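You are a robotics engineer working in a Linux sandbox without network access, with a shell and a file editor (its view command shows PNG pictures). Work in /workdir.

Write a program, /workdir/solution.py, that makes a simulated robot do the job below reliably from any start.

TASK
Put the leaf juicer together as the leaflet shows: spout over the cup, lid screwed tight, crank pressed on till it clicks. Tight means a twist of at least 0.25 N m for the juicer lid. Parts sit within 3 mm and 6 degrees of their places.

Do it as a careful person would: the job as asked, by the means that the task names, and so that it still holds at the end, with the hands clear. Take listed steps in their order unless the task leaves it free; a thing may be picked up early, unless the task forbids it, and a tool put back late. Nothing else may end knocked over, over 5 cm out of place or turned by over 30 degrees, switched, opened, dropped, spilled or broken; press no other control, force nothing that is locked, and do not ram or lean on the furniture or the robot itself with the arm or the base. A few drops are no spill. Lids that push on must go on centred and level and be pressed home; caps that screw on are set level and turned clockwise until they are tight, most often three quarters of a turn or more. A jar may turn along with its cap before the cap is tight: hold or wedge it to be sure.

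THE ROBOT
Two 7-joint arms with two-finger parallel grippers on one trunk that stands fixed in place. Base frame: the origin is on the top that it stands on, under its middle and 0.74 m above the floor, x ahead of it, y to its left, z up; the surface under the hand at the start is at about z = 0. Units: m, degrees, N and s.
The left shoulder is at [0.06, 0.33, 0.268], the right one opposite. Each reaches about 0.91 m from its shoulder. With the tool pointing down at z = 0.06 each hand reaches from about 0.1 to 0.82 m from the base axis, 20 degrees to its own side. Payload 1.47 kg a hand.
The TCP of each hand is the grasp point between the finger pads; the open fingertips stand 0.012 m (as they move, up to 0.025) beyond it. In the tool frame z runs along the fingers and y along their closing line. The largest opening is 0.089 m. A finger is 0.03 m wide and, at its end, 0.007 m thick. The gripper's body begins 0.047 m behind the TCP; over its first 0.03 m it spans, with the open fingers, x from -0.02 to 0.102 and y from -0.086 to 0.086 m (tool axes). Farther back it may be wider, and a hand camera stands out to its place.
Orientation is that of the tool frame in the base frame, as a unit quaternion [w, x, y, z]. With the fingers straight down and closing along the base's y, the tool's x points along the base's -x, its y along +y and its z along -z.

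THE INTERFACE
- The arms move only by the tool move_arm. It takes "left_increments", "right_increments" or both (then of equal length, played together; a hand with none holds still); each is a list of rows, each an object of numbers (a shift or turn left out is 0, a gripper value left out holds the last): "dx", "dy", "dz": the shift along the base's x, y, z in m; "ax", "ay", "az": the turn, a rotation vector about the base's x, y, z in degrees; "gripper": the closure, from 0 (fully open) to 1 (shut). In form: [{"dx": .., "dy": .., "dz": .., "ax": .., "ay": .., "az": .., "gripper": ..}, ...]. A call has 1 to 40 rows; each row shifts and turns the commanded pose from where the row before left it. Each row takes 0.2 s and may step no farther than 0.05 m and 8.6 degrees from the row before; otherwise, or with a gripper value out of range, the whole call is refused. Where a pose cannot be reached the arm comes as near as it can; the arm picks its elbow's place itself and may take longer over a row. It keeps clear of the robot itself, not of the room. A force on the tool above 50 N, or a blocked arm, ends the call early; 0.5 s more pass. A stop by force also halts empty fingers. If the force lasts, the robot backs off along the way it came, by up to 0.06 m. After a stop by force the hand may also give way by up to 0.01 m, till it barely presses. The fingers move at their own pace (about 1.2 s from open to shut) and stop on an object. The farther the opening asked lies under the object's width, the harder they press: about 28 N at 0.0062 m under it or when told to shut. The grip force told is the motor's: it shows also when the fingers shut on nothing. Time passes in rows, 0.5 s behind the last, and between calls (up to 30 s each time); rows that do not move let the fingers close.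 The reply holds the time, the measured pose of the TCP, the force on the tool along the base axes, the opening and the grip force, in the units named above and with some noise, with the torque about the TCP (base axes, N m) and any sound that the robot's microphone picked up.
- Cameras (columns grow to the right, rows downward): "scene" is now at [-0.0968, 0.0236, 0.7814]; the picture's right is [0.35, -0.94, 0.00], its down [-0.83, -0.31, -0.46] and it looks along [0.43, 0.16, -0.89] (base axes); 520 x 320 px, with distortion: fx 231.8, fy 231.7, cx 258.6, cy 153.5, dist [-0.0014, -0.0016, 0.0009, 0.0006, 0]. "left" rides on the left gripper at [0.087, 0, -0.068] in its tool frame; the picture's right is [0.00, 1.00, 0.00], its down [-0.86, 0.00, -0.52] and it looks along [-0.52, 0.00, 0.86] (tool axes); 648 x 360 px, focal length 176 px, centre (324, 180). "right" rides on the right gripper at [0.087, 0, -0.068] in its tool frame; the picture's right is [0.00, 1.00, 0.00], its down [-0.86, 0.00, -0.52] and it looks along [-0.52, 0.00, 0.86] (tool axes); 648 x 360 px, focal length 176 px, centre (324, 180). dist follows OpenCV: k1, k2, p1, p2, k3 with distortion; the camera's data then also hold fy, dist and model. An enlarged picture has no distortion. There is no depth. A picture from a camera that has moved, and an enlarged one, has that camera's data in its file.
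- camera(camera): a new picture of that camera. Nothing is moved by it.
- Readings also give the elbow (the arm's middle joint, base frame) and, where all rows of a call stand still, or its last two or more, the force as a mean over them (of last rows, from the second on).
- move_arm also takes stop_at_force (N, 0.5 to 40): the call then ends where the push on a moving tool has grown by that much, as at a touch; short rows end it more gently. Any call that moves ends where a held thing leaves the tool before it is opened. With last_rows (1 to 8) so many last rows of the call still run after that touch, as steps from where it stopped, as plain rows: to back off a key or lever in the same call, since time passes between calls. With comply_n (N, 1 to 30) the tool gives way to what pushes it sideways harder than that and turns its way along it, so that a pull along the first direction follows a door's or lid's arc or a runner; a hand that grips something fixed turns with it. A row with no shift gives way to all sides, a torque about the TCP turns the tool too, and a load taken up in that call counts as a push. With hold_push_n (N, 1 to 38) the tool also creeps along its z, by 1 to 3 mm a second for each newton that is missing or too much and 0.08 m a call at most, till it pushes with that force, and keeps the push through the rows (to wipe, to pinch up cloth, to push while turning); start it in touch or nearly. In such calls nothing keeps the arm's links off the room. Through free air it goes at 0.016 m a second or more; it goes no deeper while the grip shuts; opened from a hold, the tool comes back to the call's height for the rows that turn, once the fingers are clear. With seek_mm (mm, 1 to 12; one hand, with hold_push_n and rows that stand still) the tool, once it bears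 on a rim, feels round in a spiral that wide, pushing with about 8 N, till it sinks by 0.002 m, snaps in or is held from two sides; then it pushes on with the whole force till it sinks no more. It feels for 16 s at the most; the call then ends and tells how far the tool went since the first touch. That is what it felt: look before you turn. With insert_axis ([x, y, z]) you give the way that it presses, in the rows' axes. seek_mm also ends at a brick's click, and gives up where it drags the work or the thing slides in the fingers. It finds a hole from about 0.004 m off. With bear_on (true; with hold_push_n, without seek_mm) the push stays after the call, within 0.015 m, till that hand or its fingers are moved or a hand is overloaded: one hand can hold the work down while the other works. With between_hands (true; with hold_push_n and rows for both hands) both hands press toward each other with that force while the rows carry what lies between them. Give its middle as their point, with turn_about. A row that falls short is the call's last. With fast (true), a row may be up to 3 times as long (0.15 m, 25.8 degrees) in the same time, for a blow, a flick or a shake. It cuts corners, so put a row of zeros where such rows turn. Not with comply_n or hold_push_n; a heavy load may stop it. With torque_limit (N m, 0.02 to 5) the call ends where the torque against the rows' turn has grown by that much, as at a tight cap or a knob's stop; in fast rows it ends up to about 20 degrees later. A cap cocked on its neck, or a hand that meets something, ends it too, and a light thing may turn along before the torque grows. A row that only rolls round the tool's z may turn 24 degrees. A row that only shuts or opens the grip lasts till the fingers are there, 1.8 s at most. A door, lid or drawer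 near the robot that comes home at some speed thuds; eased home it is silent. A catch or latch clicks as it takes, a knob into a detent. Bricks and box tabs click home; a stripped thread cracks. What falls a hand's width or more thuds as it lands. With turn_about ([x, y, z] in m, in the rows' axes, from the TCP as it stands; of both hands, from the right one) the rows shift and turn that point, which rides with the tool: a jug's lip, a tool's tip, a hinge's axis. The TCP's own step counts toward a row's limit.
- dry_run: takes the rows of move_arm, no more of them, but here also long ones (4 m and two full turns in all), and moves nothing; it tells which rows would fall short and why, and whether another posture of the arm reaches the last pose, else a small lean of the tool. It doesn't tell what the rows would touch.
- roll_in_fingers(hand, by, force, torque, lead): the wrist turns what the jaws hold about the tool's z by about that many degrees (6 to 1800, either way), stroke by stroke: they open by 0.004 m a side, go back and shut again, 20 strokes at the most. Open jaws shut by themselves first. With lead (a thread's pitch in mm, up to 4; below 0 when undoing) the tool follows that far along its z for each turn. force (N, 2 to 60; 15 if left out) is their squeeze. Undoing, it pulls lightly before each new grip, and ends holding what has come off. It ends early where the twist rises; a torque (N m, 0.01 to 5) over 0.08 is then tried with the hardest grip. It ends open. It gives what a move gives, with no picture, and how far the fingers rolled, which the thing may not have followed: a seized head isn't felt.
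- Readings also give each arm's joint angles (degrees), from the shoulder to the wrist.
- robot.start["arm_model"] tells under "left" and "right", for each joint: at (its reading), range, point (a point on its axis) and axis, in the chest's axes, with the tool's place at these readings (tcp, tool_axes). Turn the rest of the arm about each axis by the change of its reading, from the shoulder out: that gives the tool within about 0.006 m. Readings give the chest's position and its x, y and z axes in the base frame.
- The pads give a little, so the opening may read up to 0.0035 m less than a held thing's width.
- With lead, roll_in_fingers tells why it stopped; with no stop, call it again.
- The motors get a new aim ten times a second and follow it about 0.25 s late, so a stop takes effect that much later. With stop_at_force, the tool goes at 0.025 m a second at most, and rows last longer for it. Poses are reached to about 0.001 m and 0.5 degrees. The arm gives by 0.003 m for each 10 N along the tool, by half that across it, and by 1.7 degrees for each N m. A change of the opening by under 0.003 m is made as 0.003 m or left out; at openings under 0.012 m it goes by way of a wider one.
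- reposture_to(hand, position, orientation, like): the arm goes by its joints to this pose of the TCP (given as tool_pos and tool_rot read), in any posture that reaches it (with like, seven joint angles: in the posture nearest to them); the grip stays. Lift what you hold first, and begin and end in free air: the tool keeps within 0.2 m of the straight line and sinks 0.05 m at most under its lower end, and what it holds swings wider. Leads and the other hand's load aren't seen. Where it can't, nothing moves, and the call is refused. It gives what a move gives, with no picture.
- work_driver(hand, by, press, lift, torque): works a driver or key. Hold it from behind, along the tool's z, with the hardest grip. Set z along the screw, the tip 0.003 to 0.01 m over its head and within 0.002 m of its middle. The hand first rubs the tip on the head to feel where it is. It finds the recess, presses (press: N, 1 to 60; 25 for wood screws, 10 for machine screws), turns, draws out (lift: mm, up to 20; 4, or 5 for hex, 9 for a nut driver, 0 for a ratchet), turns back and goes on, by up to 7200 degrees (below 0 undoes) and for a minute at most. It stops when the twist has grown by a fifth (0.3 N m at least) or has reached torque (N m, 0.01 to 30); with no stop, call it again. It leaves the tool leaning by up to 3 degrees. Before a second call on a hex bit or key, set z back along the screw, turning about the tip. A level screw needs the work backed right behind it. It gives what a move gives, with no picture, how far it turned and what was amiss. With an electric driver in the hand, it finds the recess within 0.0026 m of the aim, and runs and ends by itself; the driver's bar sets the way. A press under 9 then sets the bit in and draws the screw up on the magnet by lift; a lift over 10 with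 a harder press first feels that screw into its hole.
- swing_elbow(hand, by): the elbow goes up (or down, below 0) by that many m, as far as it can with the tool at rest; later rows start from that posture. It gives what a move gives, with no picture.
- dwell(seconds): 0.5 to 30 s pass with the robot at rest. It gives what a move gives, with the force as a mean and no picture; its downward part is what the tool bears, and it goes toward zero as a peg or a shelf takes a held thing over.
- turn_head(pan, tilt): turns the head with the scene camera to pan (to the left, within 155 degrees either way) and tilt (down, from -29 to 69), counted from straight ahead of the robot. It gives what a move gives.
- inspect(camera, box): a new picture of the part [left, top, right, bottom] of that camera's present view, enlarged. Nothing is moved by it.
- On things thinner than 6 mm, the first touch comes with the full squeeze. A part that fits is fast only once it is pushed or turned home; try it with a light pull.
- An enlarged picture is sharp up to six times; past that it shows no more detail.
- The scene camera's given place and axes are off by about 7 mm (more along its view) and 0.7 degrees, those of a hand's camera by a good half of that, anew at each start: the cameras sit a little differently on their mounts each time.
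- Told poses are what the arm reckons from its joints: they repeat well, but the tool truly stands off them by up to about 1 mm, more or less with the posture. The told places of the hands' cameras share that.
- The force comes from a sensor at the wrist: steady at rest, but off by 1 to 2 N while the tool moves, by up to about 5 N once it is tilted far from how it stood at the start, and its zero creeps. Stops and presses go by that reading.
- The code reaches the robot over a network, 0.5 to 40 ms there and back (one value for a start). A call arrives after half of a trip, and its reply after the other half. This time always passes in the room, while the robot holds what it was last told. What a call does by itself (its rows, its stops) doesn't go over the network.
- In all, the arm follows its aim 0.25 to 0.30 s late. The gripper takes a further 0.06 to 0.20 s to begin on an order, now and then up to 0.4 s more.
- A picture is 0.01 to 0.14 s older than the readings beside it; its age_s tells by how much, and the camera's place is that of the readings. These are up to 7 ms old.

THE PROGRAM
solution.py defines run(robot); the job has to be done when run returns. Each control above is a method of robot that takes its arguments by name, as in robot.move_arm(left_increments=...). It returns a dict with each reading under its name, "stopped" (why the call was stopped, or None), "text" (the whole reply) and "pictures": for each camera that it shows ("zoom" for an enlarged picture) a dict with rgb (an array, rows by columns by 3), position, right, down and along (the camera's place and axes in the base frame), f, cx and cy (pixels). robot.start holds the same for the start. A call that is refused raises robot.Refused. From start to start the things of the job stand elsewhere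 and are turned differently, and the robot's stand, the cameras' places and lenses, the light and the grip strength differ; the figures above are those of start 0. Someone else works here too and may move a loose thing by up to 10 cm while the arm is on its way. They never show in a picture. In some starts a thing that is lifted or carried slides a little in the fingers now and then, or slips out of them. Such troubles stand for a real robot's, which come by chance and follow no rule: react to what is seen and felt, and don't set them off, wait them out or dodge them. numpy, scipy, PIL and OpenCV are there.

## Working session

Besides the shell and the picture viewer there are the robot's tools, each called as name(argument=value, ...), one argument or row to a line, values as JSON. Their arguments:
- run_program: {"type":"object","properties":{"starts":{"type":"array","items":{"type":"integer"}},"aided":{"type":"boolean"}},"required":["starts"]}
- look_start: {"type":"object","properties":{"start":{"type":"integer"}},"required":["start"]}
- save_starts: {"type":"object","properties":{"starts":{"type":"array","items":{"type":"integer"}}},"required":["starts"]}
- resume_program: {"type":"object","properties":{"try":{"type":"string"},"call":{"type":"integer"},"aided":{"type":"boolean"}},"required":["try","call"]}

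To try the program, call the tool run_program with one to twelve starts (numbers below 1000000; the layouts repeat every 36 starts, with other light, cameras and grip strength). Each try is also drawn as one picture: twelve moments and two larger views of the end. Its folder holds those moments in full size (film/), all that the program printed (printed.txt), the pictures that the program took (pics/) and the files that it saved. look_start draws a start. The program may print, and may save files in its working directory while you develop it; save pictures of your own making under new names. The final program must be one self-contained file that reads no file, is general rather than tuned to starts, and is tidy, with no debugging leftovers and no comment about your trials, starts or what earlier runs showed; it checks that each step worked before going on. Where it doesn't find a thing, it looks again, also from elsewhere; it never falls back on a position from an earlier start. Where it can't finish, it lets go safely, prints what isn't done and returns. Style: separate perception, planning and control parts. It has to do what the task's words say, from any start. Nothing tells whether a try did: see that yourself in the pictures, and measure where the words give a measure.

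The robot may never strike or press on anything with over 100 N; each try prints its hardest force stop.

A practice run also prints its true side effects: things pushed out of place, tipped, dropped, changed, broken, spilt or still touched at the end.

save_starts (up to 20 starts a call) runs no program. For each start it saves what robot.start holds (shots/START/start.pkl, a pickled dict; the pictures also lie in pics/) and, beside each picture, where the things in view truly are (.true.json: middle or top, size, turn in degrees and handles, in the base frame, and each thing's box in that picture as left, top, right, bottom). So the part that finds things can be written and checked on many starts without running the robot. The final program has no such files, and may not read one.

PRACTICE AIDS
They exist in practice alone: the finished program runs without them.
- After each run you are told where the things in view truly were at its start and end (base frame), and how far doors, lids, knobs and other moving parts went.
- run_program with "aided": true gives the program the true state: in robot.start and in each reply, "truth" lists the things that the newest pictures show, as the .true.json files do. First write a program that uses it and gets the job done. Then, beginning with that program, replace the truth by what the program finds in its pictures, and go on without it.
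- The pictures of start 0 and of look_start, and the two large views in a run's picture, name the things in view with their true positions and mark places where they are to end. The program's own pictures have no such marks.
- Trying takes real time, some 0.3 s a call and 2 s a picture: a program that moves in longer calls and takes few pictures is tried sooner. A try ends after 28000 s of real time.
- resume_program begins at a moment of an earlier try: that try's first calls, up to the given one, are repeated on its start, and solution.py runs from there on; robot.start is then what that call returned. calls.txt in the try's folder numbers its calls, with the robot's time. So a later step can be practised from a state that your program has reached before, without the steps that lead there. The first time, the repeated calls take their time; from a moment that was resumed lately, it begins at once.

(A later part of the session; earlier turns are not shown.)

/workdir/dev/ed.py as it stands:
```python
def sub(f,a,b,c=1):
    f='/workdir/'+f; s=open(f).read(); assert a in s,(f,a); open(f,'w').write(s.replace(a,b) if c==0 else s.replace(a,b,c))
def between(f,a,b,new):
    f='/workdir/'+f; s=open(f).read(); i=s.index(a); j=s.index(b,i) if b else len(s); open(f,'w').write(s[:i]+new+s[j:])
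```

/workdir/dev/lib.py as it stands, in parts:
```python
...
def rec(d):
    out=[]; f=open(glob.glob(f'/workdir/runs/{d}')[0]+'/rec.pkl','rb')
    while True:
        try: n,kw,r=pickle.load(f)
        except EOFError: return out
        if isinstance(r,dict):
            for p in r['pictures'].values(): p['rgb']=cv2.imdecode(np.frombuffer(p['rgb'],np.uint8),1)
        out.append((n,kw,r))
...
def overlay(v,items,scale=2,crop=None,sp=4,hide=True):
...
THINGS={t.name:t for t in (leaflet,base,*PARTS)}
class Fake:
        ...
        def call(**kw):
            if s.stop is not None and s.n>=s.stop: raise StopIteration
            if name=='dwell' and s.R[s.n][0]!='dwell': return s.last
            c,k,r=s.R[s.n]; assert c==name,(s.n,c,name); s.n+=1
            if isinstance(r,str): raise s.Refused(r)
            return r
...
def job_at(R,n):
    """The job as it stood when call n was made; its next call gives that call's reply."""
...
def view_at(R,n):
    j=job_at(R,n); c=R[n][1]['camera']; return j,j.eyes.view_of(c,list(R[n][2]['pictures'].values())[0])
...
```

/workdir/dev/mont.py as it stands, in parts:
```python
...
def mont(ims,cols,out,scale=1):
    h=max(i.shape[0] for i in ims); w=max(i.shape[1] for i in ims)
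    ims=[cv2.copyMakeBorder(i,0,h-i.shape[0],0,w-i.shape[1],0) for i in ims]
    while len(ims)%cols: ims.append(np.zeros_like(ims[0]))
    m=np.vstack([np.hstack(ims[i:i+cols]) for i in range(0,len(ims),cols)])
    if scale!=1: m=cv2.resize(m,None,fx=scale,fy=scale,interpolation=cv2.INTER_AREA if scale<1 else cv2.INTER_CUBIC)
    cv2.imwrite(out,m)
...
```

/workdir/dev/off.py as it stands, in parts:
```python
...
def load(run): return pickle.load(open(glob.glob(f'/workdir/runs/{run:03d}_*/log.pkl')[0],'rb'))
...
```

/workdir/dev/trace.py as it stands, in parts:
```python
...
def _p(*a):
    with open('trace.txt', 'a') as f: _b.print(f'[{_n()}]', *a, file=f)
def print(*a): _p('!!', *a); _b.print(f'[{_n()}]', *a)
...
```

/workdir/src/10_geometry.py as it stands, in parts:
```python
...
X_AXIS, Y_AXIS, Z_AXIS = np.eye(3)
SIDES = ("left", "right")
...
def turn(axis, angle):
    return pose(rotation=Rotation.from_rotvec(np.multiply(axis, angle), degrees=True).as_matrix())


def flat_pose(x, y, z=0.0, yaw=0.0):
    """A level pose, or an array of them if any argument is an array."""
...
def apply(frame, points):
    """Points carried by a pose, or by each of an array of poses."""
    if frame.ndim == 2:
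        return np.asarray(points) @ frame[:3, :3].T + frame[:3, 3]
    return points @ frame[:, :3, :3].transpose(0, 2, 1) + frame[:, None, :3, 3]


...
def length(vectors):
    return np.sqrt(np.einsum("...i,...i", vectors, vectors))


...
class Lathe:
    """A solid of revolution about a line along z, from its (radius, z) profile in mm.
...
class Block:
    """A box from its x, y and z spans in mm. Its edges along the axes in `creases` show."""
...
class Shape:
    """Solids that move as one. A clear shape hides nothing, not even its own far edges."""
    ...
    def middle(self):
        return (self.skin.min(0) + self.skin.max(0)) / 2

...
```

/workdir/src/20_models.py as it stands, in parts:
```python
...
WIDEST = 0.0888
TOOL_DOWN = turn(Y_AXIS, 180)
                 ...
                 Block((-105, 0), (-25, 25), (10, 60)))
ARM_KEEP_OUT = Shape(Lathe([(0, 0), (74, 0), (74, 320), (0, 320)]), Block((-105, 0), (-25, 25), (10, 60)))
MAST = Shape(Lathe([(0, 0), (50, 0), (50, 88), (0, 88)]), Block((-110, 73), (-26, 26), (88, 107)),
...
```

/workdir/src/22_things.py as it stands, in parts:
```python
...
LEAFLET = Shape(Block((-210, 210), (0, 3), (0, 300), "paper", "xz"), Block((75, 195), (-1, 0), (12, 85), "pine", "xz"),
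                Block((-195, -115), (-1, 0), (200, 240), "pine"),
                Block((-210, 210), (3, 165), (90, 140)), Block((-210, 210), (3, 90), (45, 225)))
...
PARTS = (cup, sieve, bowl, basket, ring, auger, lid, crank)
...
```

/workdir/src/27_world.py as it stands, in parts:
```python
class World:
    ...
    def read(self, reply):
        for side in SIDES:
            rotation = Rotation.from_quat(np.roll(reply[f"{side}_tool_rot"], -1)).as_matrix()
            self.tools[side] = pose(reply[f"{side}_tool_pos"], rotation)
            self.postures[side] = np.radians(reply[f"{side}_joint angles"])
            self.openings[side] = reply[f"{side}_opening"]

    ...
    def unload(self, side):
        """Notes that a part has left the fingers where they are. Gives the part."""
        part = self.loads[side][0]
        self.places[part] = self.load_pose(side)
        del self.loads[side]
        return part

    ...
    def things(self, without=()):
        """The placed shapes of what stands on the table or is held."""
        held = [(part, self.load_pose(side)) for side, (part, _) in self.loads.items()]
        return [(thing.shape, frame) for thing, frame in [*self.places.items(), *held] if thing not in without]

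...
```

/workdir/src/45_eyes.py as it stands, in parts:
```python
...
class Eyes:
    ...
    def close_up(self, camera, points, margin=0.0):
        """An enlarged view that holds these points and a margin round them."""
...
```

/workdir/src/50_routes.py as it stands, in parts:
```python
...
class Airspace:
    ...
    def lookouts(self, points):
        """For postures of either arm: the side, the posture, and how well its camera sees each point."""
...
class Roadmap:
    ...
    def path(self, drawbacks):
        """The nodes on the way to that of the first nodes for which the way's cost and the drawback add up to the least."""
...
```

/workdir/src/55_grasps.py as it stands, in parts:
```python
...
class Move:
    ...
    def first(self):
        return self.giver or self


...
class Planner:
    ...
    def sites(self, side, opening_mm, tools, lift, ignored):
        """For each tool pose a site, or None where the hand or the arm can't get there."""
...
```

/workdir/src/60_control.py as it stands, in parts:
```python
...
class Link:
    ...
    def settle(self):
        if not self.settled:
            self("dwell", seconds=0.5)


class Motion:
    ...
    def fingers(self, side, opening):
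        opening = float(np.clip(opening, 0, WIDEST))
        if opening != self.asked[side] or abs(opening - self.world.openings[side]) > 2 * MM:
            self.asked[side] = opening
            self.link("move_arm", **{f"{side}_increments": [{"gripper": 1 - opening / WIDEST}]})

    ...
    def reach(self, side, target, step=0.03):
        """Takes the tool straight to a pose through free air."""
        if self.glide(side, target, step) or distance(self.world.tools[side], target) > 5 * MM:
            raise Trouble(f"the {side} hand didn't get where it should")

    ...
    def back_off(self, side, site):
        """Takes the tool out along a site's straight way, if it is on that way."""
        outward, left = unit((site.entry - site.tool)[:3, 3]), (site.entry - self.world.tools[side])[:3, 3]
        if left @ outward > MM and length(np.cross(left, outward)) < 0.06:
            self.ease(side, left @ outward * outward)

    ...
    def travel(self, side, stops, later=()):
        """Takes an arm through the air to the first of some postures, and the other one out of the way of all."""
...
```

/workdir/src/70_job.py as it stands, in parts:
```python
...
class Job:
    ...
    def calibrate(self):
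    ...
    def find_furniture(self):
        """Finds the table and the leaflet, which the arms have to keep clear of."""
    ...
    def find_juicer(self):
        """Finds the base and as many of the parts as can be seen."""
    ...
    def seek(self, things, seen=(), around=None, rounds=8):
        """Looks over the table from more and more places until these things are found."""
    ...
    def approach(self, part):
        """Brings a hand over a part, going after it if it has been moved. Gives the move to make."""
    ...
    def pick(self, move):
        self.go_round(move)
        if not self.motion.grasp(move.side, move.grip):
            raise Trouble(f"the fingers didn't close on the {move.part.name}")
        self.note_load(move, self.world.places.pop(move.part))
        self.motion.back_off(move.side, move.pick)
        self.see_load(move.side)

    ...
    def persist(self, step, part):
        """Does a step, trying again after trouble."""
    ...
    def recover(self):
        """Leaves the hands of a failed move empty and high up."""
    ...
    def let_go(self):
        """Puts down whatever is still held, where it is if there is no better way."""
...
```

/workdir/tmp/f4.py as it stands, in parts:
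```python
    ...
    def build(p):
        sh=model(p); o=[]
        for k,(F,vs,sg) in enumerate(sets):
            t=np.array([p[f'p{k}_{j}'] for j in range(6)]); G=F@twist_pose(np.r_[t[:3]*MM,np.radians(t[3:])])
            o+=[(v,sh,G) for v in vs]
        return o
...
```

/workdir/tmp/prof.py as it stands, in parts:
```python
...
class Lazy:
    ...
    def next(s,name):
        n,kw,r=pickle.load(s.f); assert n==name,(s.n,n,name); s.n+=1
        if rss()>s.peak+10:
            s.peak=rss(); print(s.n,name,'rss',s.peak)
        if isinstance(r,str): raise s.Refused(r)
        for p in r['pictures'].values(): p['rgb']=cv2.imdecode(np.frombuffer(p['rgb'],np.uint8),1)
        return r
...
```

```bash
cd /workdir && cat > tmp/e1.py <<'E'
exec(open('dev/ed.py').read())
sub('src/20_models.py','''ARM_KEEP_OUT = Shape(Lathe([(0, 0), (74, 0), (74, 320), (0, 320)]), Block((-105, 0), (-25, 25), (10, 60)))''','''ARM_KEEP_OUT = Shape(Lathe([(0, 0), (75, 0), (75, 125), (0, 125)]), Lathe([(0, 125), (67, 125), (67, 320), (0, 320)]),
                     Block((-105, 0), (-25, 25), (10, 60)))''')
E
python3 tmp/e1.py; dev/t 028_start36 205 256; echo; dev/t 028_start40 196 256; echo; dev/t 028_start45 213 284; echo; dev/t 028_start47 160 234; cat dev/show.py
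```

```text
[205] !! DROP bowl [328.3 212.4 166.3] yaw 69 tilt 0.9
[205] !! Trouble: the bowl slipped out of the fingers.
[206]   go left 1 [-30. -34.   0. 126.  -0.  88.  -0.] off 1
[207]   go right 1 [ 70.  23.   0.  64.  -0.  92. -65.] off 3
[210] identify right bowl [354.5 115.1] -> ('bowl', '[347.9 155.1  26.5] yaw -15 tilt 90.0') (bow 90 0.66) 
[210] plan bowl left pitch 65 0 stage [206.7 -15.5   0. ] yaw -90 tilt 0.0 cost 6.8 (0.4 1.1) 0.7s
[212]   go right 1 [ 30.  23.   0.  64.  -0.  92. -65.] off 0
[213]   go left 1 [ 51.  -6.   0. 126. -18.  80. -49.] off 4
[216] identify left bowl [353.3 117.4] -> ('bowl', '[348.  152.3  26.5] yaw -15 tilt 90.0') (bow 90 0.84) (bow 90 0.57) 
[221]   locate bowl agr 0.79 v1.0 d [-0.   0.4 -0.6] [ 0.2 -0.3  0. ] [348.  152.8  25.9] yaw -15 tilt 90.3
[227]   load bowl agr 0.87 v0.9 d [0.3 0.  0.6] [ 0.7 -0.  -0.2] [348.  153.3 200.3] yaw -15 tilt 90.0
[228]   go right 1 [ 10.  23.   0.  64.  -0.  92. -65.] off 0
[229]    reply move_arm {} ["left joints allow a turn about the tool's z of: [100.0, -240.0]", 'heard: thud']
[231] !! DROP bowl [375.7 174.4 234.5] yaw -20 tilt 72.2
[231] !! Trouble: the bowl slipped out of the fingers.
[232]   go left 1 [ 30. -34.   0. 126.  -0.  88. -65.] off 0
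[235] identify left bowl [ 22.5 104.5] -> ('bowl', '[ 53.2 127.1  26.5] yaw 149 tilt 90.0') (bow 90 0.82) (bow 90 0.53) (bow 0 0.42) 
[235] plan bowl right pitch 0 0 from giver -90 [250.   0. 300.] yaw -150 tilt 90.0 seat cost 13.5 (1.2 0.0) 0.6s
[237]   go left 1 [ 148.  -61.  -35.  155.  -35.   83. -166.] off 0
[240] identify left bowl [ 22.2 104.9] -> ('bowl', '[ 55.5 129.4  26.5] yaw 149 tilt 90.0') (bow 90 0.78) (bow 90 0.50) (bow 0 0.48) (bow 0 0.47) 
[245]   locate bowl agr 0.69 v1.0 d [-0.  -0.4  0.2] [ 0.3 -0.1  0.2] [ 55.5 129.   26.7] yaw 149 tilt 90.3
[251]   load bowl agr 0.24 v1.0 d [-4.   0.2 -3. ] [ 0.4 -6.7  0.4] [ 55.6 129.3 203.6] yaw 149 tilt 90.0
[251] !! Trouble: the bowl doesn't sit in the fingers as it should.
[252]   go left 1 [  67.  -12.    0.  131.   -4.   64. -141.] off 1
[254]   load bowl agr 0.18 v1.0 d [ 0.8 -0.2  0.4] [ 0.2  2.5 -0.1] [184.5  -1.7 202.5] yaw -120 tilt 89.4
[254] !! Trouble: the bowl doesn't sit in the fingers as it should.
[255]   go left 1 [  48.  -13.    0.  131.   -4.   65. -130.] off 1

[196] !! DROP bowl [ 360.8 -137.4  164.6] yaw -57 tilt 0.3
[196] !! Trouble: the bowl slipped out of the fingers.
[197]   go left 1 [ 50.  23.   0.  64.  -0.  92. -65.] off 2
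[200] identify left bowl [ 348.3 -167.5] -> ('bowl', '[ 360.6 -133.2   26.5] yaw -42 tilt 90.0') (bow 90 0.82) (bow 90 0.62) (bow 90 0.51) (bow 0 0.46) 
[200] plan bowl right pitch 0 0 from giver 90 [ 250. -300.  300.] yaw -150 tilt 90.0 seat cost 6.9 (1.2 0.1) 0.8s
[202]   go left 1 [ 61.  23.   0.  87.   2.  74. -72.] off 2
[205] identify left bowl [ 348.3 -169.3] -> ('bowl', '[ 360.8 -133.4   26.5] yaw -42 tilt 90.0') (bow 90 0.74) (bow 90 0.52) 
[210]   locate bowl agr 0.84 v0.6 d [-0.1 -0.1  0.3] [-0.1 -0.2  0. ] [ 360.7 -133.6   26.8] yaw -42 tilt 90.1
[216]   load bowl agr 0.80 v0.8 d [-0.2  0.  -0. ] [ 0.2 -0.6  0.3] [ 360.5 -133.4  202.3] yaw -42 tilt 90.3
[218]   go right 2 [-10.  -7.   0. 103.   0.  84. 135.] off 0
[221] !! DROP bowl [ 306.2 -184.4  254.7] yaw -34 tilt 76.5
[221] !! Trouble: the bowl slipped out of the fingers.
[223]   go right 1 [-30.  -7.   0. 103.   0.  84. 135.] off 2
[224]   go left 1 [ 70.  23.   0.  64.  -0.  92. -65.] off 1
[227] identify left bowl [ 407.1 -203. ] -> ('bowl', '[ 386.6 -170.4   26.5] yaw 10 tilt 90.0') (bow 90 0.83) (bow 90 0.50) 
[227] plan bowl left pitch 0 0 from giver 115 [ 250. -300.  300.] yaw 31 tilt 90.0 seat cost 7.5 (1.2 0.0) 0.7s
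[229]   go left 1 [ 30.  23.   0.  64.  -0.  92. -65.] off 0
[230]   go right 1 [ 35. -10.   0. 130. -21.  76. 121.] off 2
[233] identify right bowl [ 407.8 -202.1] -> ('bowl', '[ 386.4 -172.    26.5] yaw 11 tilt 90.0') (bow 90 0.82) (bow 90 0.63) 
[238]   locate bowl agr 0.79 v1.0 d [-0.4  1.1  0.6] [-0.1 -0.1  0.4] [ 386.  -170.8   27.1] yaw 11 tilt 89.9
[240]   touched 7.0 above target 
[240] !! Trouble: the fingers didn't get round the bowl.
[242] plan bowl right pitch 0 0 from giver 115 [ 380. -300.  300.] yaw -149 tilt 90.0 seat cost 7.9 (1.2 0.1) 0.7s
[244]   go right 1 [-10. -34.   0. 126.   0.  88. 135.] off 1
[245]   go left 1 [ 54.  17.   0. 105.  23.  39. -39.] off 2
[248] identify left bowl [ 407.7 -202.2] -> ('bowl', '[ 386.  -170.3   26.5] yaw 11 tilt 90.0') (bow 90 0.81) (bow 90 0.58) 
[253]   locate bowl agr 0.72 v0.9 d [ 0.4 -0.6  0.4] [ 0.2 -0.   0.1] [ 386.4 -170.9   26.8] yaw 11 tilt 90.2
[255]   touched 6.3 above target 
[255] !! Trouble: the fingers didn't get round the bowl.

[213] !! DROP bowl [ 315.3 -237.6  162.6] yaw -69 tilt 0.2
[213] !! Trouble: the bowl slipped out of the fingers.
[214]   go left 1 [ 70.  23.   0.  64.  -0.  92. 135.] off 1
[217] identify left bowl [ 383.8 -212.3] -> ('bowl', '[ 409.  -181.9   26.5] yaw -64 tilt 90.0') (bow 90 0.89) (bow 90 0.66) 
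[217] plan bowl right pitch 0 0 from giver -115 [ 380. -300.  300.] yaw -149 tilt 90.0 seat cost 6.9 (1.2 0.1) 0.9s
[219]   go left 1 [49. 40.  0. 63. 23. 88. 74.] off 0
[222] identify left bowl [ 384.4 -211. ] -> ('bowl', '[ 408.3 -181.5   26.5] yaw -64 tilt 90.0') (bow 90 0.84) (bow 90 0.63) 
[227]   locate bowl agr 0.75 v1.0 d [ 0.7  0.2 -0.2] [-0.  -0.1 -0.1] [ 409.1 -181.3   26.3] yaw -64 tilt 90.1
[229]   touched 6.4 above target 
[229] !! Trouble: the fingers didn't get round the bowl.
[231] plan bowl left pitch 0 0 from giver -115 [ 250. -300.  300.] yaw 31 tilt 90.0 seat cost 7.0 (1.2 0.0) 1.0s
[233]   go left 1 [30. 23.  0. 64. -0. 92. 65.] off 0
[234]   go right 1 [ 21.  -1.   0. 118.   2.  88.  -7.] off 3
[237] identify right bowl [ 384.4 -210.4] -> ('bowl', '[ 408.7 -180.7   26.5] yaw -64 tilt 90.0') (bow 90 0.71) (bow 90 0.59) 
[242]   locate bowl agr 0.73 v1.0 d [-0.   0.1 -0.4] [-0.1  0.   0.1] [ 408.7 -180.6   26.1] yaw -64 tilt 89.9
[244]   touched 6.5 above target 
[244] !! Trouble: the fingers didn't get round the bowl.
[247] plan bowl right pitch 0 0 from giver 115 [ 380. -300.  300.] yaw -149 tilt 90.0 seat cost 8.7 (1.2 0.1) 1.0s
[249]   go right 1 [-10.  -7.   0. 103.   0.  84.   0.] off 0
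[250]   go left 1 [  49.   40.    0.   64.   23.   88. -106.] off 4
[253] identify left bowl [ 384.1 -209.7] -> ('bowl', '[ 409.4 -180.6   26.5] yaw -64 tilt 90.0') (bow 90 0.90) (bow 90 0.64) (bow 90 0.63) 
[258]   locate bowl agr 0.83 v0.9 d [-0.5 -0.3  0.1] [ 0.  -0.3  0.2] [ 408.9 -180.9   26.6] yaw -63 tilt 90.3
[260]   touched 6.7 above target 
[260] !! Trouble: the fingers didn't get round the bowl.
[263] plan bowl left pitch 0 0 from giver -90 [ 250. -300.  300.] yaw 150 tilt 90.0 seat cost 9.6 (1.2 0.0) 1.0s
[265]   go left 1 [  30.   23.    0.   64.   -0.   92. -135.] off 1
[266]   go right 1 [ 19. -26.   0. 144.   6.  63. -10.] off 1
[269] identify right bowl [ 384.4 -210.2] -> ('bowl', '[ 408.3 -179.7   26.5] yaw -63 tilt 90.0') (bow 90 0.79) (bow 0 0.51) (bow 90 0.50) (bow 90 0.45) 
[274]   locate bowl agr 0.58 v1.0 d [ 0.2  0.8 -0.1] [-0.  -0.2 -0.1] [ 408.5 -178.9   26.4] yaw -63 tilt 90.2
[280]   load bowl agr 0.64 v1.0 d [ 0.  -0.   0.2] [-0.7  0.3 -0.2] [ 408.4 -178.6  200. ] yaw -63 tilt 90.3
[281]    reply move_arm {} ["right joints allow a turn about the tool's z of: [90.0, -260.0]", 'heard: thud']
[282]    reply move_arm {} ["right joints allow a turn about the tool's z of: [90.0, -260.0]", 'heard: thud']
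[283] !! DROP bowl [ 242.3 -323.1  241. ] yaw -172 tilt 71.3
[283] !! Trouble: the bowl slipped out of the fingers.

[164]   locate bowl agr 0.86 v1.0 d [0.6 0.5 0.5] [-0.3  0.  -0.2] [264.2 -82.8   0.5] yaw 106 tilt 0.3
[170]   load bowl agr 0.81 v1.0 d [ 0.7  0.2 -0.9] [-0.2 -0.3  0.1] [264.4 -82.3 162.6] yaw 106 tilt 0.5
[171]    reply reposture_to {'hand': 'right'} ['heard: thud', 'stopped (right hand): the held thing left the tool; the commanded pose is now the measured one']
[171] !! Trouble: the bowl slipped out of the fingers.
[174]   go right 1 [ 50. -34.   0. 126.  -0.  88.  -0.] off 1
[177] identify right bowl [-194.2  185.8] -> ('bowl', '[-137.1  216.4   26.5] yaw 130 tilt 90.0') (bow 90 0.38) (bow 90 0.36) (bow 90 0.34) (bow 0 0.31) NO
[178] identify right bowl [-129.5  263.2] -> ('bowl', '[-163.2  206.9   26.5] yaw 126 tilt 90.0') (bow 90 0.39) (bow 90 0.34) (bow 0 0.29) (bow 0 0.29) NO
[179] identify right bowl [-174.2  208.1] -> ('bowl', '[-120.8  240.2   26.5] yaw 135 tilt 90.0') (bow 90 0.38) (bow 90 0.37) (bow 90 0.37) (bow 0 0.36) NO
[180]   go right 1 [ 50. -34.   0. 126.  -0.  88.  65.] off 0
[183] identify right bowl [263.7 -75.7] -> ('bowl', '[264.6 -90.9   0. ] yaw 92 tilt 0.0') (bow 0 0.79) (bow 0 0.60) (bow 0 0.55) (bow 0 0.53) 
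[183] plan bowl right pitch 0 0 seat cost 0.8 (0.0 0.3) 0.4s
[185]   go right 1 [ 49. -31.   0. 145.  -0.  66.  47.] off 2
[188] identify right bowl [264.  -74.8] -> ('bowl', '[265.9 -90.4   0. ] yaw 92 tilt 0.0') (bow 0 0.80) (bow 0 0.69) (bow 0 0.56) (bow 0 0.54) 
[193]   locate bowl agr 0.86 v1.0 d [0.5 0.3 0.4] [-0.2  0.1 -0.1] [266.4 -90.1   0.4] yaw 92 tilt 0.3
[197]    reply move_arm {} ["right joints allow a turn about the tool's z of: [180.0, -290.0]", 'heard: thud', 'stopped in row 8 (right hand): the held thing left the tool; the commanded pose is now t
[197] !! Trouble: the bowl slipped out of the fingers.
[200]   go right 1 [ 50. -34.   0. 126.  -0.  88.  65.] off 0
[203] identify right bowl [280.1  -0.3] -> ('bowl', '[278.2 -16.9   0. ] yaw 81 tilt 0.0') (bow 0 0.81) (bow 0 0.67) (bow 0 0.59) (bow 0 0.56) 
[203] plan bowl right pitch 0 0 seat cost 0.8 (0.0 0.3) 0.3s
[205]   go right 1 [ 55. -17.   0. 134.  -0.  63.  64.] off 5
[208] identify right bowl [280.7  -1. ] -> ('bowl', '[280.2 -17.5   0. ] yaw 81 tilt 0.0') (bow 0 0.82) (bow 0 0.72) (bow 0 0.68) (bow 0 0.57) 
[213]   locate bowl agr 0.88 v1.0 d [0.6 0.2 0.5] [-0.1  0.2 -0.2] [280.8 -17.2   0.5] yaw 81 tilt 0.2
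[219]   load bowl agr 0.79 v1.0 d [ 0.5 -0.4 -0.7] [-0.2 -0.2  0.2] [280.7 -18.4 160.9] yaw 81 tilt 0.3
[220]    reply move_arm {} ["right joints allow a turn about the tool's z of: [90.0, -360.0]", 'heard: thud']
[222] !! DROP bowl [ 311.3 -263.5  169.1] yaw -20 tilt 0.4
[222] !! Trouble: the bowl slipped out of the fingers.
[223]   go right 1 [ 10. -34.   0. 126.  -0.  88. 135.] off 1
[226] identify right bowl [ 324.  -110.8] -> ('bowl', '[ 288.7 -130.1   26.5] yaw 137 tilt 90.0') (bow 90 0.57) (bow 90 0.56) (bow 90 0.51) (bow 0 0.47) 
[226] !! Trouble: neither hand can bring the bowl to its place.
[227]   go right 1 [ 10. -34.   0. 126.  -0.  88. 135.] off 1
[230] identify right bowl [ 324.  -110.8] -> ('bowl', '[ 288.6 -130.    26.5] yaw 137 tilt 90.0') (bow 90 0.58) (bow 90 0.57) (bow 90 0.51) (bow 0 0.48) 
[230] !! Trouble: neither hand can bring the bowl to its place.
[231]   go right 1 [ 10. -34.   0. 126.  -0.  88. 135.] off 1
[234] identify right bowl [ 324.  -110.8] -> ('bowl', '[ 288.6 -130.    26.5] yaw 137 tilt 90.0') (bow 90 0.59) (bow 90 0.58) (bow 90 0.53) (bow 0 0.49) 
[234] !! Trouble: neither hand can bring the bowl to its place.
[234] !! Giving up: neither hand can bring the bowl to its place. Not done: put in the bowl, put in the basket, put in the seal ring, put in the auger, put in the lid, screw tight the lid, put in the 
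[234] !! cpu 42.7
# show.py run calls... : montage of the pictures of these calls
exec(open('/workdir/dev/lib.py').read())
R=rec(sys.argv[1]); ims=[]
for n in map(int,sys.argv[2:]):
    for c,p in R[n][2]['pictures'].items():
        im=np.ascontiguousarray(p['rgb'][:,:,::-1]); im=cv2.resize(im,(648,360)); cv2.putText(im,f'{n} {R[n][0]} {c}',(5,15),0,0.5,(0,0,255),1); ims.append(im)
mont(ims,2 if len(ims)<7 else 3,'tmp/m.png',1 if len(ims)<7 else 0.8)
```

```bash
cd /workdir && cat dev/mont.py; cat > dev/show2.py <<'E'
# show2.py run:call[:o] ... : montage; ":o" overlays known places
exec(open('/workdir/dev/lib.py').read())
ims=[]; Rs={}
for a in sys.argv[1:]:
    run,n,*o=a.split(':'); n=int(n); R=Rs.get(run) or Rs.setdefault(run,rec(run))
    for c,p in R[n][2]['pictures'].items():
        im=np.ascontiguousarray(p['rgb'][:,:,::-1])
        if o:
            j,v=view_at(R,n); k=next((i for i in range(n+1,len(R)) if isinstance(R[i][2],dict) and 'state' in R[i][2]),n) if o[0]=='n' else n
            im=overlay(v,[x for x in job_at(R,k).world.things() if x[0] is not LEAFLET],1)
        im=cv2.resize(im,(648,360)); cv2.putText(im,f'{run} {n} {R[n][0]} {c}',(5,15),0,0.5,(0,0,255),1); ims.append(im)
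mont(ims,2 if len(ims)<7 else 3,'tmp/m.png',1 if len(ims)<7 else 0.8)
E
python3 dev/show2.py 028_start36:245:o 028_start36:251:o 028_start40:238:o 028_start45:227:o 028_start47:226 028_start43:210
```

```text
import sys,pickle,cv2,numpy as np
def mont(ims,cols,out,scale=1):
    h=max(i.shape[0] for i in ims); w=max(i.shape[1] for i in ims)
    ims=[cv2.copyMakeBorder(i,0,h-i.shape[0],0,w-i.shape[1],0) for i in ims]
    while len(ims)%cols: ims.append(np.zeros_like(ims[0]))
    m=np.vstack([np.hstack(ims[i:i+cols]) for i in range(0,len(ims),cols)])
    if scale!=1: m=cv2.resize(m,None,fx=scale,fy=scale,interpolation=cv2.INTER_AREA if scale<1 else cv2.INTER_CUBIC)
    cv2.imwrite(out,m)
if __name__=='__main__':
    log=pickle.load(open(sys.argv[1]+'/log.pkl','rb'))
    idx=eval(sys.argv[2]) if len(sys.argv)>2 else range(len(log))
    cols=int(sys.argv[3]) if len(sys.argv)>3 else 3
    ims=[]
    for i in idx:
        im=log[i]['rgb'][:,:,::-1].copy(); cv2.putText(im,f"{i} {log[i]['name']}",(4,16),0,0.5,(0,255,255),1); ims.append(im)
    mont(ims,cols,'/workdir/tmp/a.png',float(sys.argv[4]) if len(sys.argv)>4 else 1)
```

View /workdir/tmp/m.png

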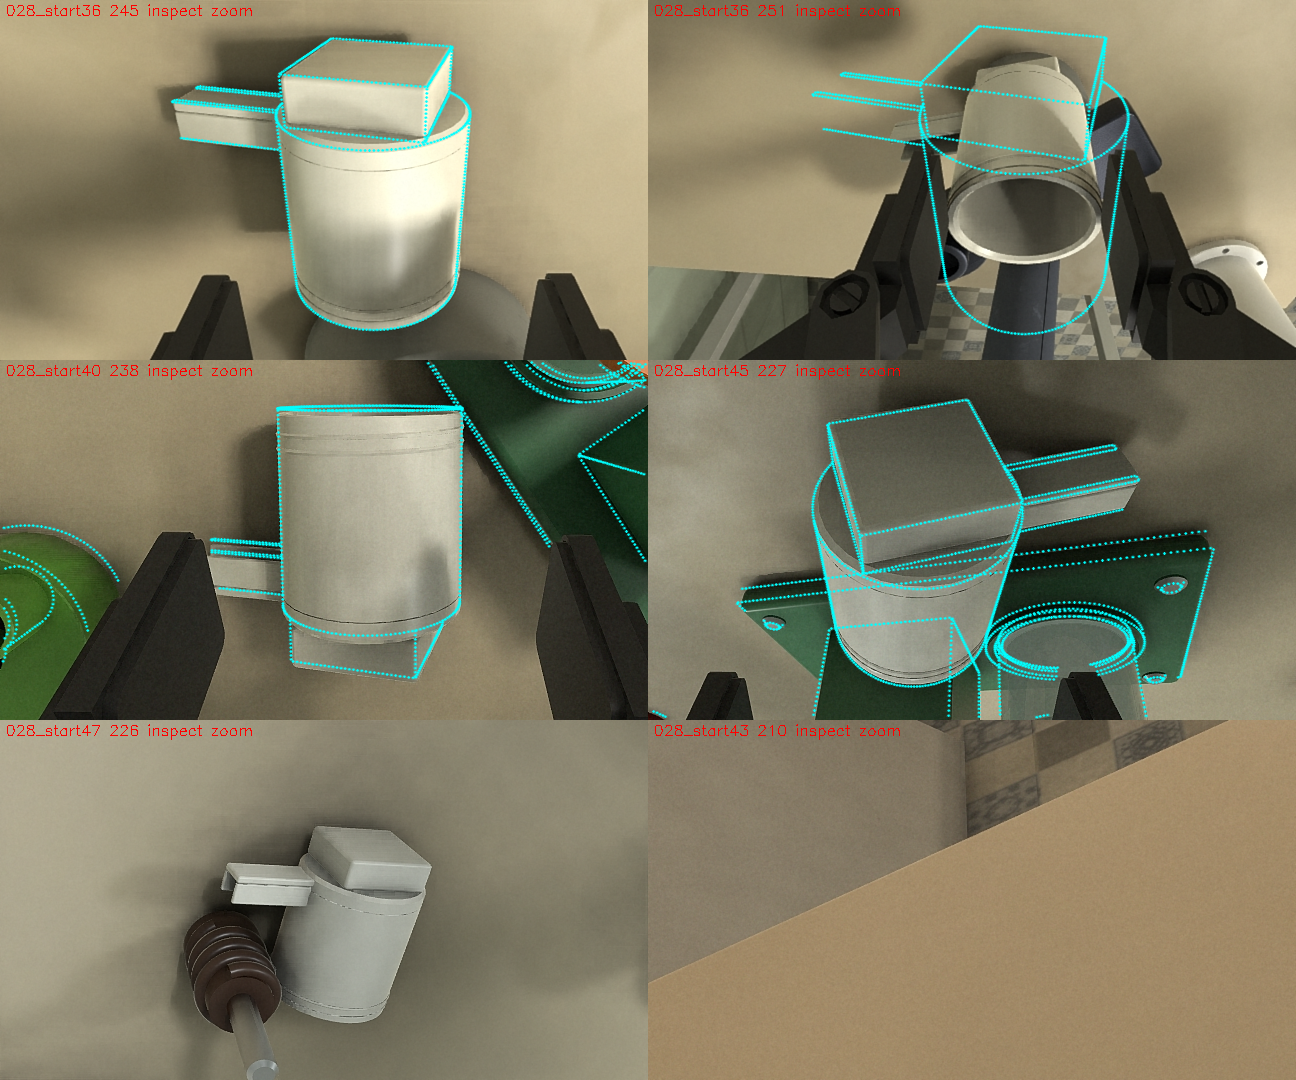

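```bash
cd /workdir && cat > tmp/sl2.py <<'E'
exec(open('/workdir/dev/lib.py').read())
import re
def lite(d):
    out=[]; f=open(d+'/rec.pkl','rb')
    while True:
        try: n,kw,r=pickle.load(f)
        except EOFError: return out
        if isinstance(r,dict): r['pictures']={}
        out.append((n,kw,r))
seen=set(); nr=0
for d in sorted(glob.glob('runs/02[1-7]_*')):
    if not os.path.exists(d+'/rec.pkl'): continue
    R=lite(d); nr+=1; t0={}; st=None
    for i,(c,k,r) in enumerate(R):
        if not isinstance(r,dict): continue
        st=r.get('state',st)
        if 'left_tool_pos' not in r: continue
        for s in SIDES:
            if r[s+'_grasp_force']>8 and s not in t0: t0[s]=(r['clock'],np.array(r[s+'_tool_pos']))
            if r['stopped'] and 'left the tool' in r['stopped'] and s in r['stopped'][:40] and s in t0:
                p=np.array(r[s+'_tool_pos']); b=st['places']['base'][:3,3]
                nxt=next((x[2]['state'] for x in R[i+1:] if isinstance(x[2],dict) and 'state' in x[2]),st)
                gone=[n for n in THINGS if n not in nxt['places'] and (n in st['places'] or n in [v[0] for v in st['loads'].values()])]
                print(d[5:],c[:4],gone,'dt %.1f'%(r['clock']-t0[s][0]),'z %.2f'%p[2],'moved %.2f'%length((p-t0[s][1])[:2]),'to base %.2f'%length((p-b)[:2]))
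            if r[s+'_grasp_force']<3 or (r['stopped'] and 'left the tool' in r['stopped']): t0.pop(s,None)
print(nr)
E
python3 tmp/sl2.py; python3 - <<'E'
exec(open('/workdir/dev/lib.py').read())
R=rec('028_start36')
for n in range(244,251):
    r=R[n][2]
    if 'left_tool_pos' in r: print(n,R[n][0],r['clock'],r['left_tool_pos'],r['left_opening'],r['left_grasp_force'],r['left_ft_force'],r['left_moment'])
E
```

```text
022_start8 repo ['sieve'] dt 6.6 z 0.23 moved 0.10 to base 0.29
022_start8 repo ['lid'] dt 6.3 z 0.26 moved 0.09 to base 0.15
022_start8 move ['crank'] dt 1.7 z 0.09 moved 0.00 to base 0.47
023_start21 move ['auger'] dt 1.9 z 0.19 moved 0.00 to base 0.20
023_start23 repo ['lid'] dt 6.9 z 0.25 moved 0.15 to base 0.23
023_start23 move ['crank'] dt 10.0 z 0.33 moved 0.21 to base 0.35
023_start23 move ['crank'] dt 2.2 z 0.17 moved 0.00 to base 0.33
023_start26 move ['crank'] dt 2.2 z 0.17 moved 0.00 to base 0.23
024_start0 repo ['cup'] dt 5.3 z 0.20 moved 0.13 to base 0.08
024_start0 repo ['auger'] dt 4.9 z 0.31 moved 0.17 to base 0.03
024_start1 move ['auger'] dt 2.1 z 0.23 moved 0.00 to base 0.21
024_start1 move ['lid'] dt 2.2 z 0.16 moved 0.00 to base 0.39
024_start5 move ['bowl'] dt 2.6 z 0.23 moved 0.00 to base 0.23
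026_start0 move ['auger'] dt 1.7 z 0.21 moved 0.00 to base 0.14
026_start0 move ['auger'] dt 1.9 z 0.23 moved 0.00 to base 0.15
026_start0 move ['auger'] dt 1.6 z 0.14 moved 0.00 to base 0.18
026_start0 repo ['auger'] dt 10.0 z 0.28 moved 0.17 to base 0.15
026_start0 repo ['lid'] dt 4.8 z 0.24 moved 0.17 to base 0.13
026_start0 move ['crank'] dt 1.8 z 0.17 moved 0.00 to base 0.22
026_start1 move ['auger'] dt 2.5 z 0.24 moved 0.00 to base 0.21
026_start1 move ['crank'] dt 1.6 z 0.14 moved 0.00 to base 0.33
026_start5 move ['crank'] dt 9.3 z 0.16 moved 0.13 to base 0.20
027_start22 repo ['basket'] dt 13.5 z 0.30 moved 0.23 to base 0.33
027_start22 move ['auger'] dt 1.7 z 0.19 moved 0.00 to base 0.26
40
244 dwell 299.0 [0.0272, 0.0852, 0.0858] 0.068 0.0 [0.3, 0.2, -0.3] [-0.04, 0.04, 0.0]
246 move_arm 299.9 [0.0286, 0.0879, 0.0868] 0.068 0.1 [0.2, 0.3, -0.3] [-0.05, 0.03, 0.0]
247 move_arm 302.8 [0.0294, 0.0877, 0.0418] 0.068 0.0 [0.0, 0.2, -0.4] [-0.04, 0.0, 0.01]
248 move_arm 304.2 [0.0295, 0.0879, 0.0407] 0.0508 22.3 [0.0, 0.3, -0.3] [-0.04, -0.02, 0.0]
249 move_arm 306.5 [0.0292, 0.0885, 0.2177] 0.0504 21.4 [0.3, 0.3, -1.1] [-0.03, 0.04, 0.0]
250 dwell 307.5 [0.0294, 0.0883, 0.2178] 0.0508 20.7 [0.1, 0.1, -0.9] [-0.01, 0.03, 0.0]
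```

```bash
cd /workdir && dev/t 028_start43 150 250 180; python3 dev/show2.py 028_start43:182 028_start43:183 028_start43:186 028_start43:204
```

```text
[153]   load sieve agr 0.85 v1.0 d [-0.3  0.  -0.2] [ 0.1  0.2 -0. ] [ 472.6 -206.8  157.3] yaw 0 tilt 0.2
[154]    reply move_arm {} ["right joints allow a turn about the tool's z of: [360.0, -120.0]", 'heard: thud']
[156] !! DROP sieve [ 348.6 -280.9  160.1] yaw 0 tilt 0.4
[156] !! Trouble: the sieve slipped out of the fingers.
[157]   go right 1 [ 10. -34.   0. 126.   0.  88. -65.] off 0
[160] identify right sieve [ 427.9 -166.8] -> ('sieve', '[ 426.5 -166.8    0. ] yaw -0 tilt 0.0') (sie 0 0.81) 
[160] plan sieve right pitch 0 0 seat cost 0.6 (0.0 0.1) 0.4s
[162]   go right 1 [ 24. -11.   0. 134.   0.  57. -66.] off 0
[165] identify right sieve [ 426.5 -166.8] -> ('sieve', '[ 426.1 -168.3    0. ] yaw 0 tilt 0.0') (sie 0 0.80) 
[170]   locate sieve agr 0.86 v1.0 d [ 0.1 -1.1 -0.2] [0.1 0.1 0. ] [ 426.2 -169.4   -0.2] yaw 0 tilt 0.2
[176]   load sieve agr 0.85 v1.0 d [0.  0.1 0. ] [ 0.2  0.2 -0. ] [ 426.1 -169.7  158.8] yaw 0 tilt 0.4
[177]    reply move_arm {} ["right joints allow a turn about the tool's z of: [340.0, -120.0]", 'heard: thud']
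[179] !! DROP sieve [ 337.4 -285.1  158. ] yaw 45 tilt 0.6
[179] !! Trouble: the sieve slipped out of the fingers.
[180]   go right 1 [ 10. -34.   0. 126.   0.  88. -65.] off 1
[183] identify right sieve [1052.7 -498.6] -> ('sieve', '[1042.7 -493.4   26.7] yaw 82 tilt 90.0') (sie 90 0.40) (bow 0 0.34) (sie 90 0.33) NO
[184]   go right 1 [  50.  -34.    0.  126.    0.   88. -135.] off 0
[187]   go right 1 [ 50. -34.   0. 126.   0.  88.   0.] off 3
[190]   go right 1 [ 10.  23.   0.  64.   0.  92. -65.] off 1
[193] identify right sieve [-211.  -170.8] -> ('sieve', '[-207.8 -170.7   26.7] yaw -98 tilt 90.0') (sie 90 0.48) (sie 90 0.46) (bow 0 0.39) (bow 0 0.39) NO
[194] identify right sieve [ -89.3 -296.9] -> None  NO
[195]   go left 1 [ 70. -52.   0. 135.   0.  97.   0.] off 2
[198] identify left sieve [-204.  -184.5] -> ('basket', '[-227.9 -182.6    0. ] yaw -0 tilt 0.0') (bas 0 0.39) (bow 0 0.37) (bow 0 0.31) NO
[199]   go right 1 [-30.  -7.   0. 103.   0.  84. -65.] off 0
[200]   go left 1 [ 70.  23.   0.  64.   0.  92. -65.] off 3
[203] identify left sieve [ 386.5 -264.8] -> ('sieve', '[ 372.8 -268.1   26.7] yaw 96 tilt 90.0') (sie 90 0.57) (sie 90 0.53) (sie 0 0.52) (sie 90 0.52) 
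[203] plan sieve right pitch -25 0 seat cost 4.9 (3.2 0.4) 0.1s
[205]   go left 1 [ 30.  23.   0.  64.   0.  92. -65.] off 0
[206]   go right 1 [ -18.   41.   35.   87.   -7.  123. -162.] off 1
[209] identify right sieve [ 384.8 -266.9] -> None  NO
[210] identify right sieve [ 370.6 -757.3] -> ('sieve', '[ 365.7 -744.8   26.7] yaw 7 tilt 90.0') (sie 90 0.36) NO
[210] !! Trouble: the sieve isn't where it was.
[212]   go right 1 [ -30.   -7.    0.  103.    0.   84. -135.] off 5
[213]   go left 1 [ 70.  23.   0.  64.   0.  92. -65.] off 2
[216] identify left sieve [ 384.8 -260. ] -> ('sieve', '[ 373.7 -267.6   26.7] yaw 95 tilt 90.0') (sie 90 0.56) (sie 90 0.52) (sie 0 0.51) NO
[218]   go left 1 [ 30.  23.   0.  64.   0.  92. -65.] off 0
[219]   go right 1 [ 10. -34.   0. 126.   0.  88.   0.] off 0
[222] identify right sieve [ 79.  491.8] -> ('sieve', '[ 80.1 493.2  26.7] yaw 176 tilt 90.0') (sie 90 0.48) (sie 90 0.43) NO
[223]   go right 1 [ 50. -52.   0. 135.   0.  97.   0.] off 2
[226]   go left 1 [ 17.  27.  11.  62.   4.  89. -62.] off 1
[227]   go right 1 [  50.   -7.    0.  103.    0.   84. -135.] off 0
[231]   go right 2 [ 10.  23.   0.  64.   0.  92. -65.] off 1
[234] identify right sieve [-209.1 -170.5] -> ('sieve', '[-197.1 -176.1   26.7] yaw -98 tilt 90.0') (sie 90 0.48) (sie 90 0.45) (bow 0 0.42) (bow 0 0.41) NO
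[235] identify right sieve [ -87.1 -296.9] -> ('bowl', '[ -98.6 -308.6    0. ] yaw 137 tilt 0.0') (bow 0 0.38) NO
[236]   go left 1 [ 50. -52.   0. 135.   0.  97. 135.] off 4
[239]   go left 1 [ 70.  -7.   0. 103.   0.  84. 135.] off 4
[242] identify left sieve [ 379.4 -313.7] -> ('sieve', '[ 367.4 -304.8   26.7] yaw 50 tilt 90.0') (sie 90 0.58) (sie 0 0.56) (sie 90 0.55) 
[242] plan sieve right pitch -25 0 seat cost 4.6 (3.1 0.4) 0.1s
[244]   go right 1 [ -17.   26.    0.  104.   23.  111. -161.] off 0
[247] identify right sieve [ 376.6 -312.5] -> None  NO
[248] identify right sieve [ 228.5 -624.2] -> ('crank', '[ 242.8 -629.1   11. ] yaw 134 tilt 90.0') (cra 90 0.42) (cra 90 0.39) NO
[248] !! Trouble: the sieve isn't where it was.
[250]   go right 1 [ -30.   -7.    0.  103.    0.   84. -135.] off 4
```

```bash
cd /workdir && cat dev/rec.py; python3 - <<'E'
import json,glob
f=glob.glob('/workdir/shots/0/**/*.true.json',recursive=True)[0]; print(json.load(open(f))['things'][7])
E
cat > dev/askew.py <<'E'


# ---- development: collects pictures of parts that have fallen on things ----
_NM={'juice cup':cup,'foam sieve':sieve,'spouted bowl':bowl,'strainer basket':basket,'seal ring':ring,'juicer auger':auger,'juicer lid':lid,'juicer crank':crank}
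def _main(robot):
    job = Job(robot); w, mo = job.world, job.motion
    job.calibrate(); job.find_furniture(); job.find_juicer()
    rng = np.random.default_rng(int(abs(w.places[base][0, 3]) * 1e8)); k = int(rng.integers(0, 6))
    for part in PARTS[:k]: job.persist(job.add, part)
    for part in rng.permutation(PARTS[k:]):
        try:
            job.recover(); job.seek([part], rounds=3)
            if part not in w.places: continue
            move = job.approach(part); job.pick(move.first); side = move.first.side; job.move = None
            others = [t for t in PARTS if t in w.places and t not in w.fitted]
            for _ in range(40):
                at = apply(w.places[base], [rng.uniform(-0.06, 0.11), rng.uniform(-0.05, 0.05), 0]) if rng.random() < 0.7 or not others else w.middle(others[rng.integers(len(others))]) + rng.normal(size=3) * 0.012
                tops = [apply(F, s.skin)[length((apply(F, s.skin) - at)[:, :2]) < 0.075][:, 2].max(initial=0.02) for s, F in w.things(without=[part])]
                z = max(tops) + part.shape.radius + 0.012
                tool = flat_pose(*at[:2], z, rng.uniform(0, 360)) @ turn(Y_AXIS, rng.choice([0, 25, -25, 45])) @ TOOL_DOWN
                site = job.planner.sites(side, 70, tool[None], max(0.02, 0.27 - z), [part])[0]
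                if site and site.cost < 4: break
            mo.travel(side, site.postures); mo.reach(side, tool); w.unload(side); del w.places[part]; mo.fingers(side, WIDEST); job.link('dwell', seconds=2); mo.back_off(side, site)
            lo = job.airspace.lookouts(np.array([[*at[:2], 0.05]])); lo = [l for l in lo if l[2][0] > 0.7]
            for i in rng.permutation(len(lo))[:3]:
                s, q, _ = lo[i]; mo.fingers(s, WIDEST); mo.travel(s, [q]); job.link.settle()
                r = job.link('camera', camera=s); tr = [t for t in (r['truth']['things'] if isinstance(r['truth'], dict) else r['truth']) if _NM.get(t['name']) is part]
                if tr:
                    job.eyes.close_up(s, np.array(tr[0]['centre'])[None] + rng.normal(size=3) * 0.008, part.shape.radius + 0.035)
                    _p('SAMPLE', part.name, '|', tr[0]['centre'], tr[0]['tilt'])
        except Trouble as e:
            print(e)
            with contextlib.suppress(Trouble): job.let_go()
            job.move = None
E
grep -n "def run" -A12 dev/rec.py
```

```text
# ---- development recorder ----
import pickle as _pickle, time as _time
_job_run = run
class _Rec:
    def __init__(s, robot):
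        s._r = robot; s.start = robot.start; s.Refused = robot.Refused
        s._f = open('rec.pkl', 'wb'); s._put('start', {}, robot.start)
    def _put(s, name, kw, r):
        if isinstance(r, dict):
            r = dict(r)
            j = _J.get('job')
            if j is not None and name in ('camera', 'inspect', 'reposture_to', 'move_arm'):
                w = j.world
                r['state'] = dict(table=w.table, places={t.name: F.copy() for t, F in w.places.items()}, fitted=[t.name for t in w.fitted], ways={t.name: list(v) for t, v in w.ways.items()},
                                  loads={h: (t.name, F) for h, (t, F) in w.loads.items()}, head=j.eyes.head,
                                  lenses={c: dict(vars(l)) for c, l in j.eyes.lenses.items()})
            r['pictures'] = {c: {**p, 'rgb': cv2.imencode('.png', np.asarray(p['rgb']))[1].tobytes()} for c, p in (r.get('pictures') or {}).items()}
        _pickle.dump((name, kw, r), s._f); s._f.flush()
    def __getattr__(s, name):
        def call(**kw):
            try: r = getattr(s._r, name)(**kw)
            except s.Refused as e:
                s._put(name, kw, str(e)); _J['n'] = _n() + 1; print('   [refused]', name, str(e)[:300]); raise
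            s._put(name, kw, r); return r
        return call
def run(robot):
    t0 = _time.process_time()
    _job_run(_Rec(robot))
    print('cpu', round(_time.process_time() - t0, 1))
_wrap(Job, '__init__', lambda s, a, k, r, t: _J.update(job=s))
{'name': 'juicer crank', 'centre': [0.563, 0.178, 0.011], 'size': [0.087, 0.022, 0.042], 'yaw': -4.0, 'tilt': 90, 'foot_top_z': [0.0, 0.022], 'box': [272, 83, 289, 100]}
28:def run(robot):
29-    t0 = _time.process_time()
30-    _job_run(_Rec(robot))
31-    print('cpu', round(_time.process_time() - t0, 1))
32-_wrap(Job, '__init__', lambda s, a, k, r, t: _J.update(job=s))
```

```bash
cd /workdir && cat > dev/build.sh <<'E'
#!/bin/sh
# build.sh [final|drop|askew]
cd /workdir
case "$1" in
 final) cat src/*.py > solution.py;;
 "") cat src/*.py dev/trace.py dev/rec.py > solution.py;;
 *) cat src/*.py dev/trace.py dev/rec.py dev/$1.py > solution.py;;
esac
python3 -c "import ast;ast.parse(open('/workdir/solution.py').read())"; wc -l solution.py
E
echo '_job_run = _main' >> dev/askew.py; sed -i "s/fitted=\[t.name for t in w.fitted\],/fitted=[t.name for t in w.fitted], fallen=[t.name for t in getattr(w, 'fallen', ())],/" dev/rec.py; dev/build.sh askew
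```

```text
2573 solution.py
```

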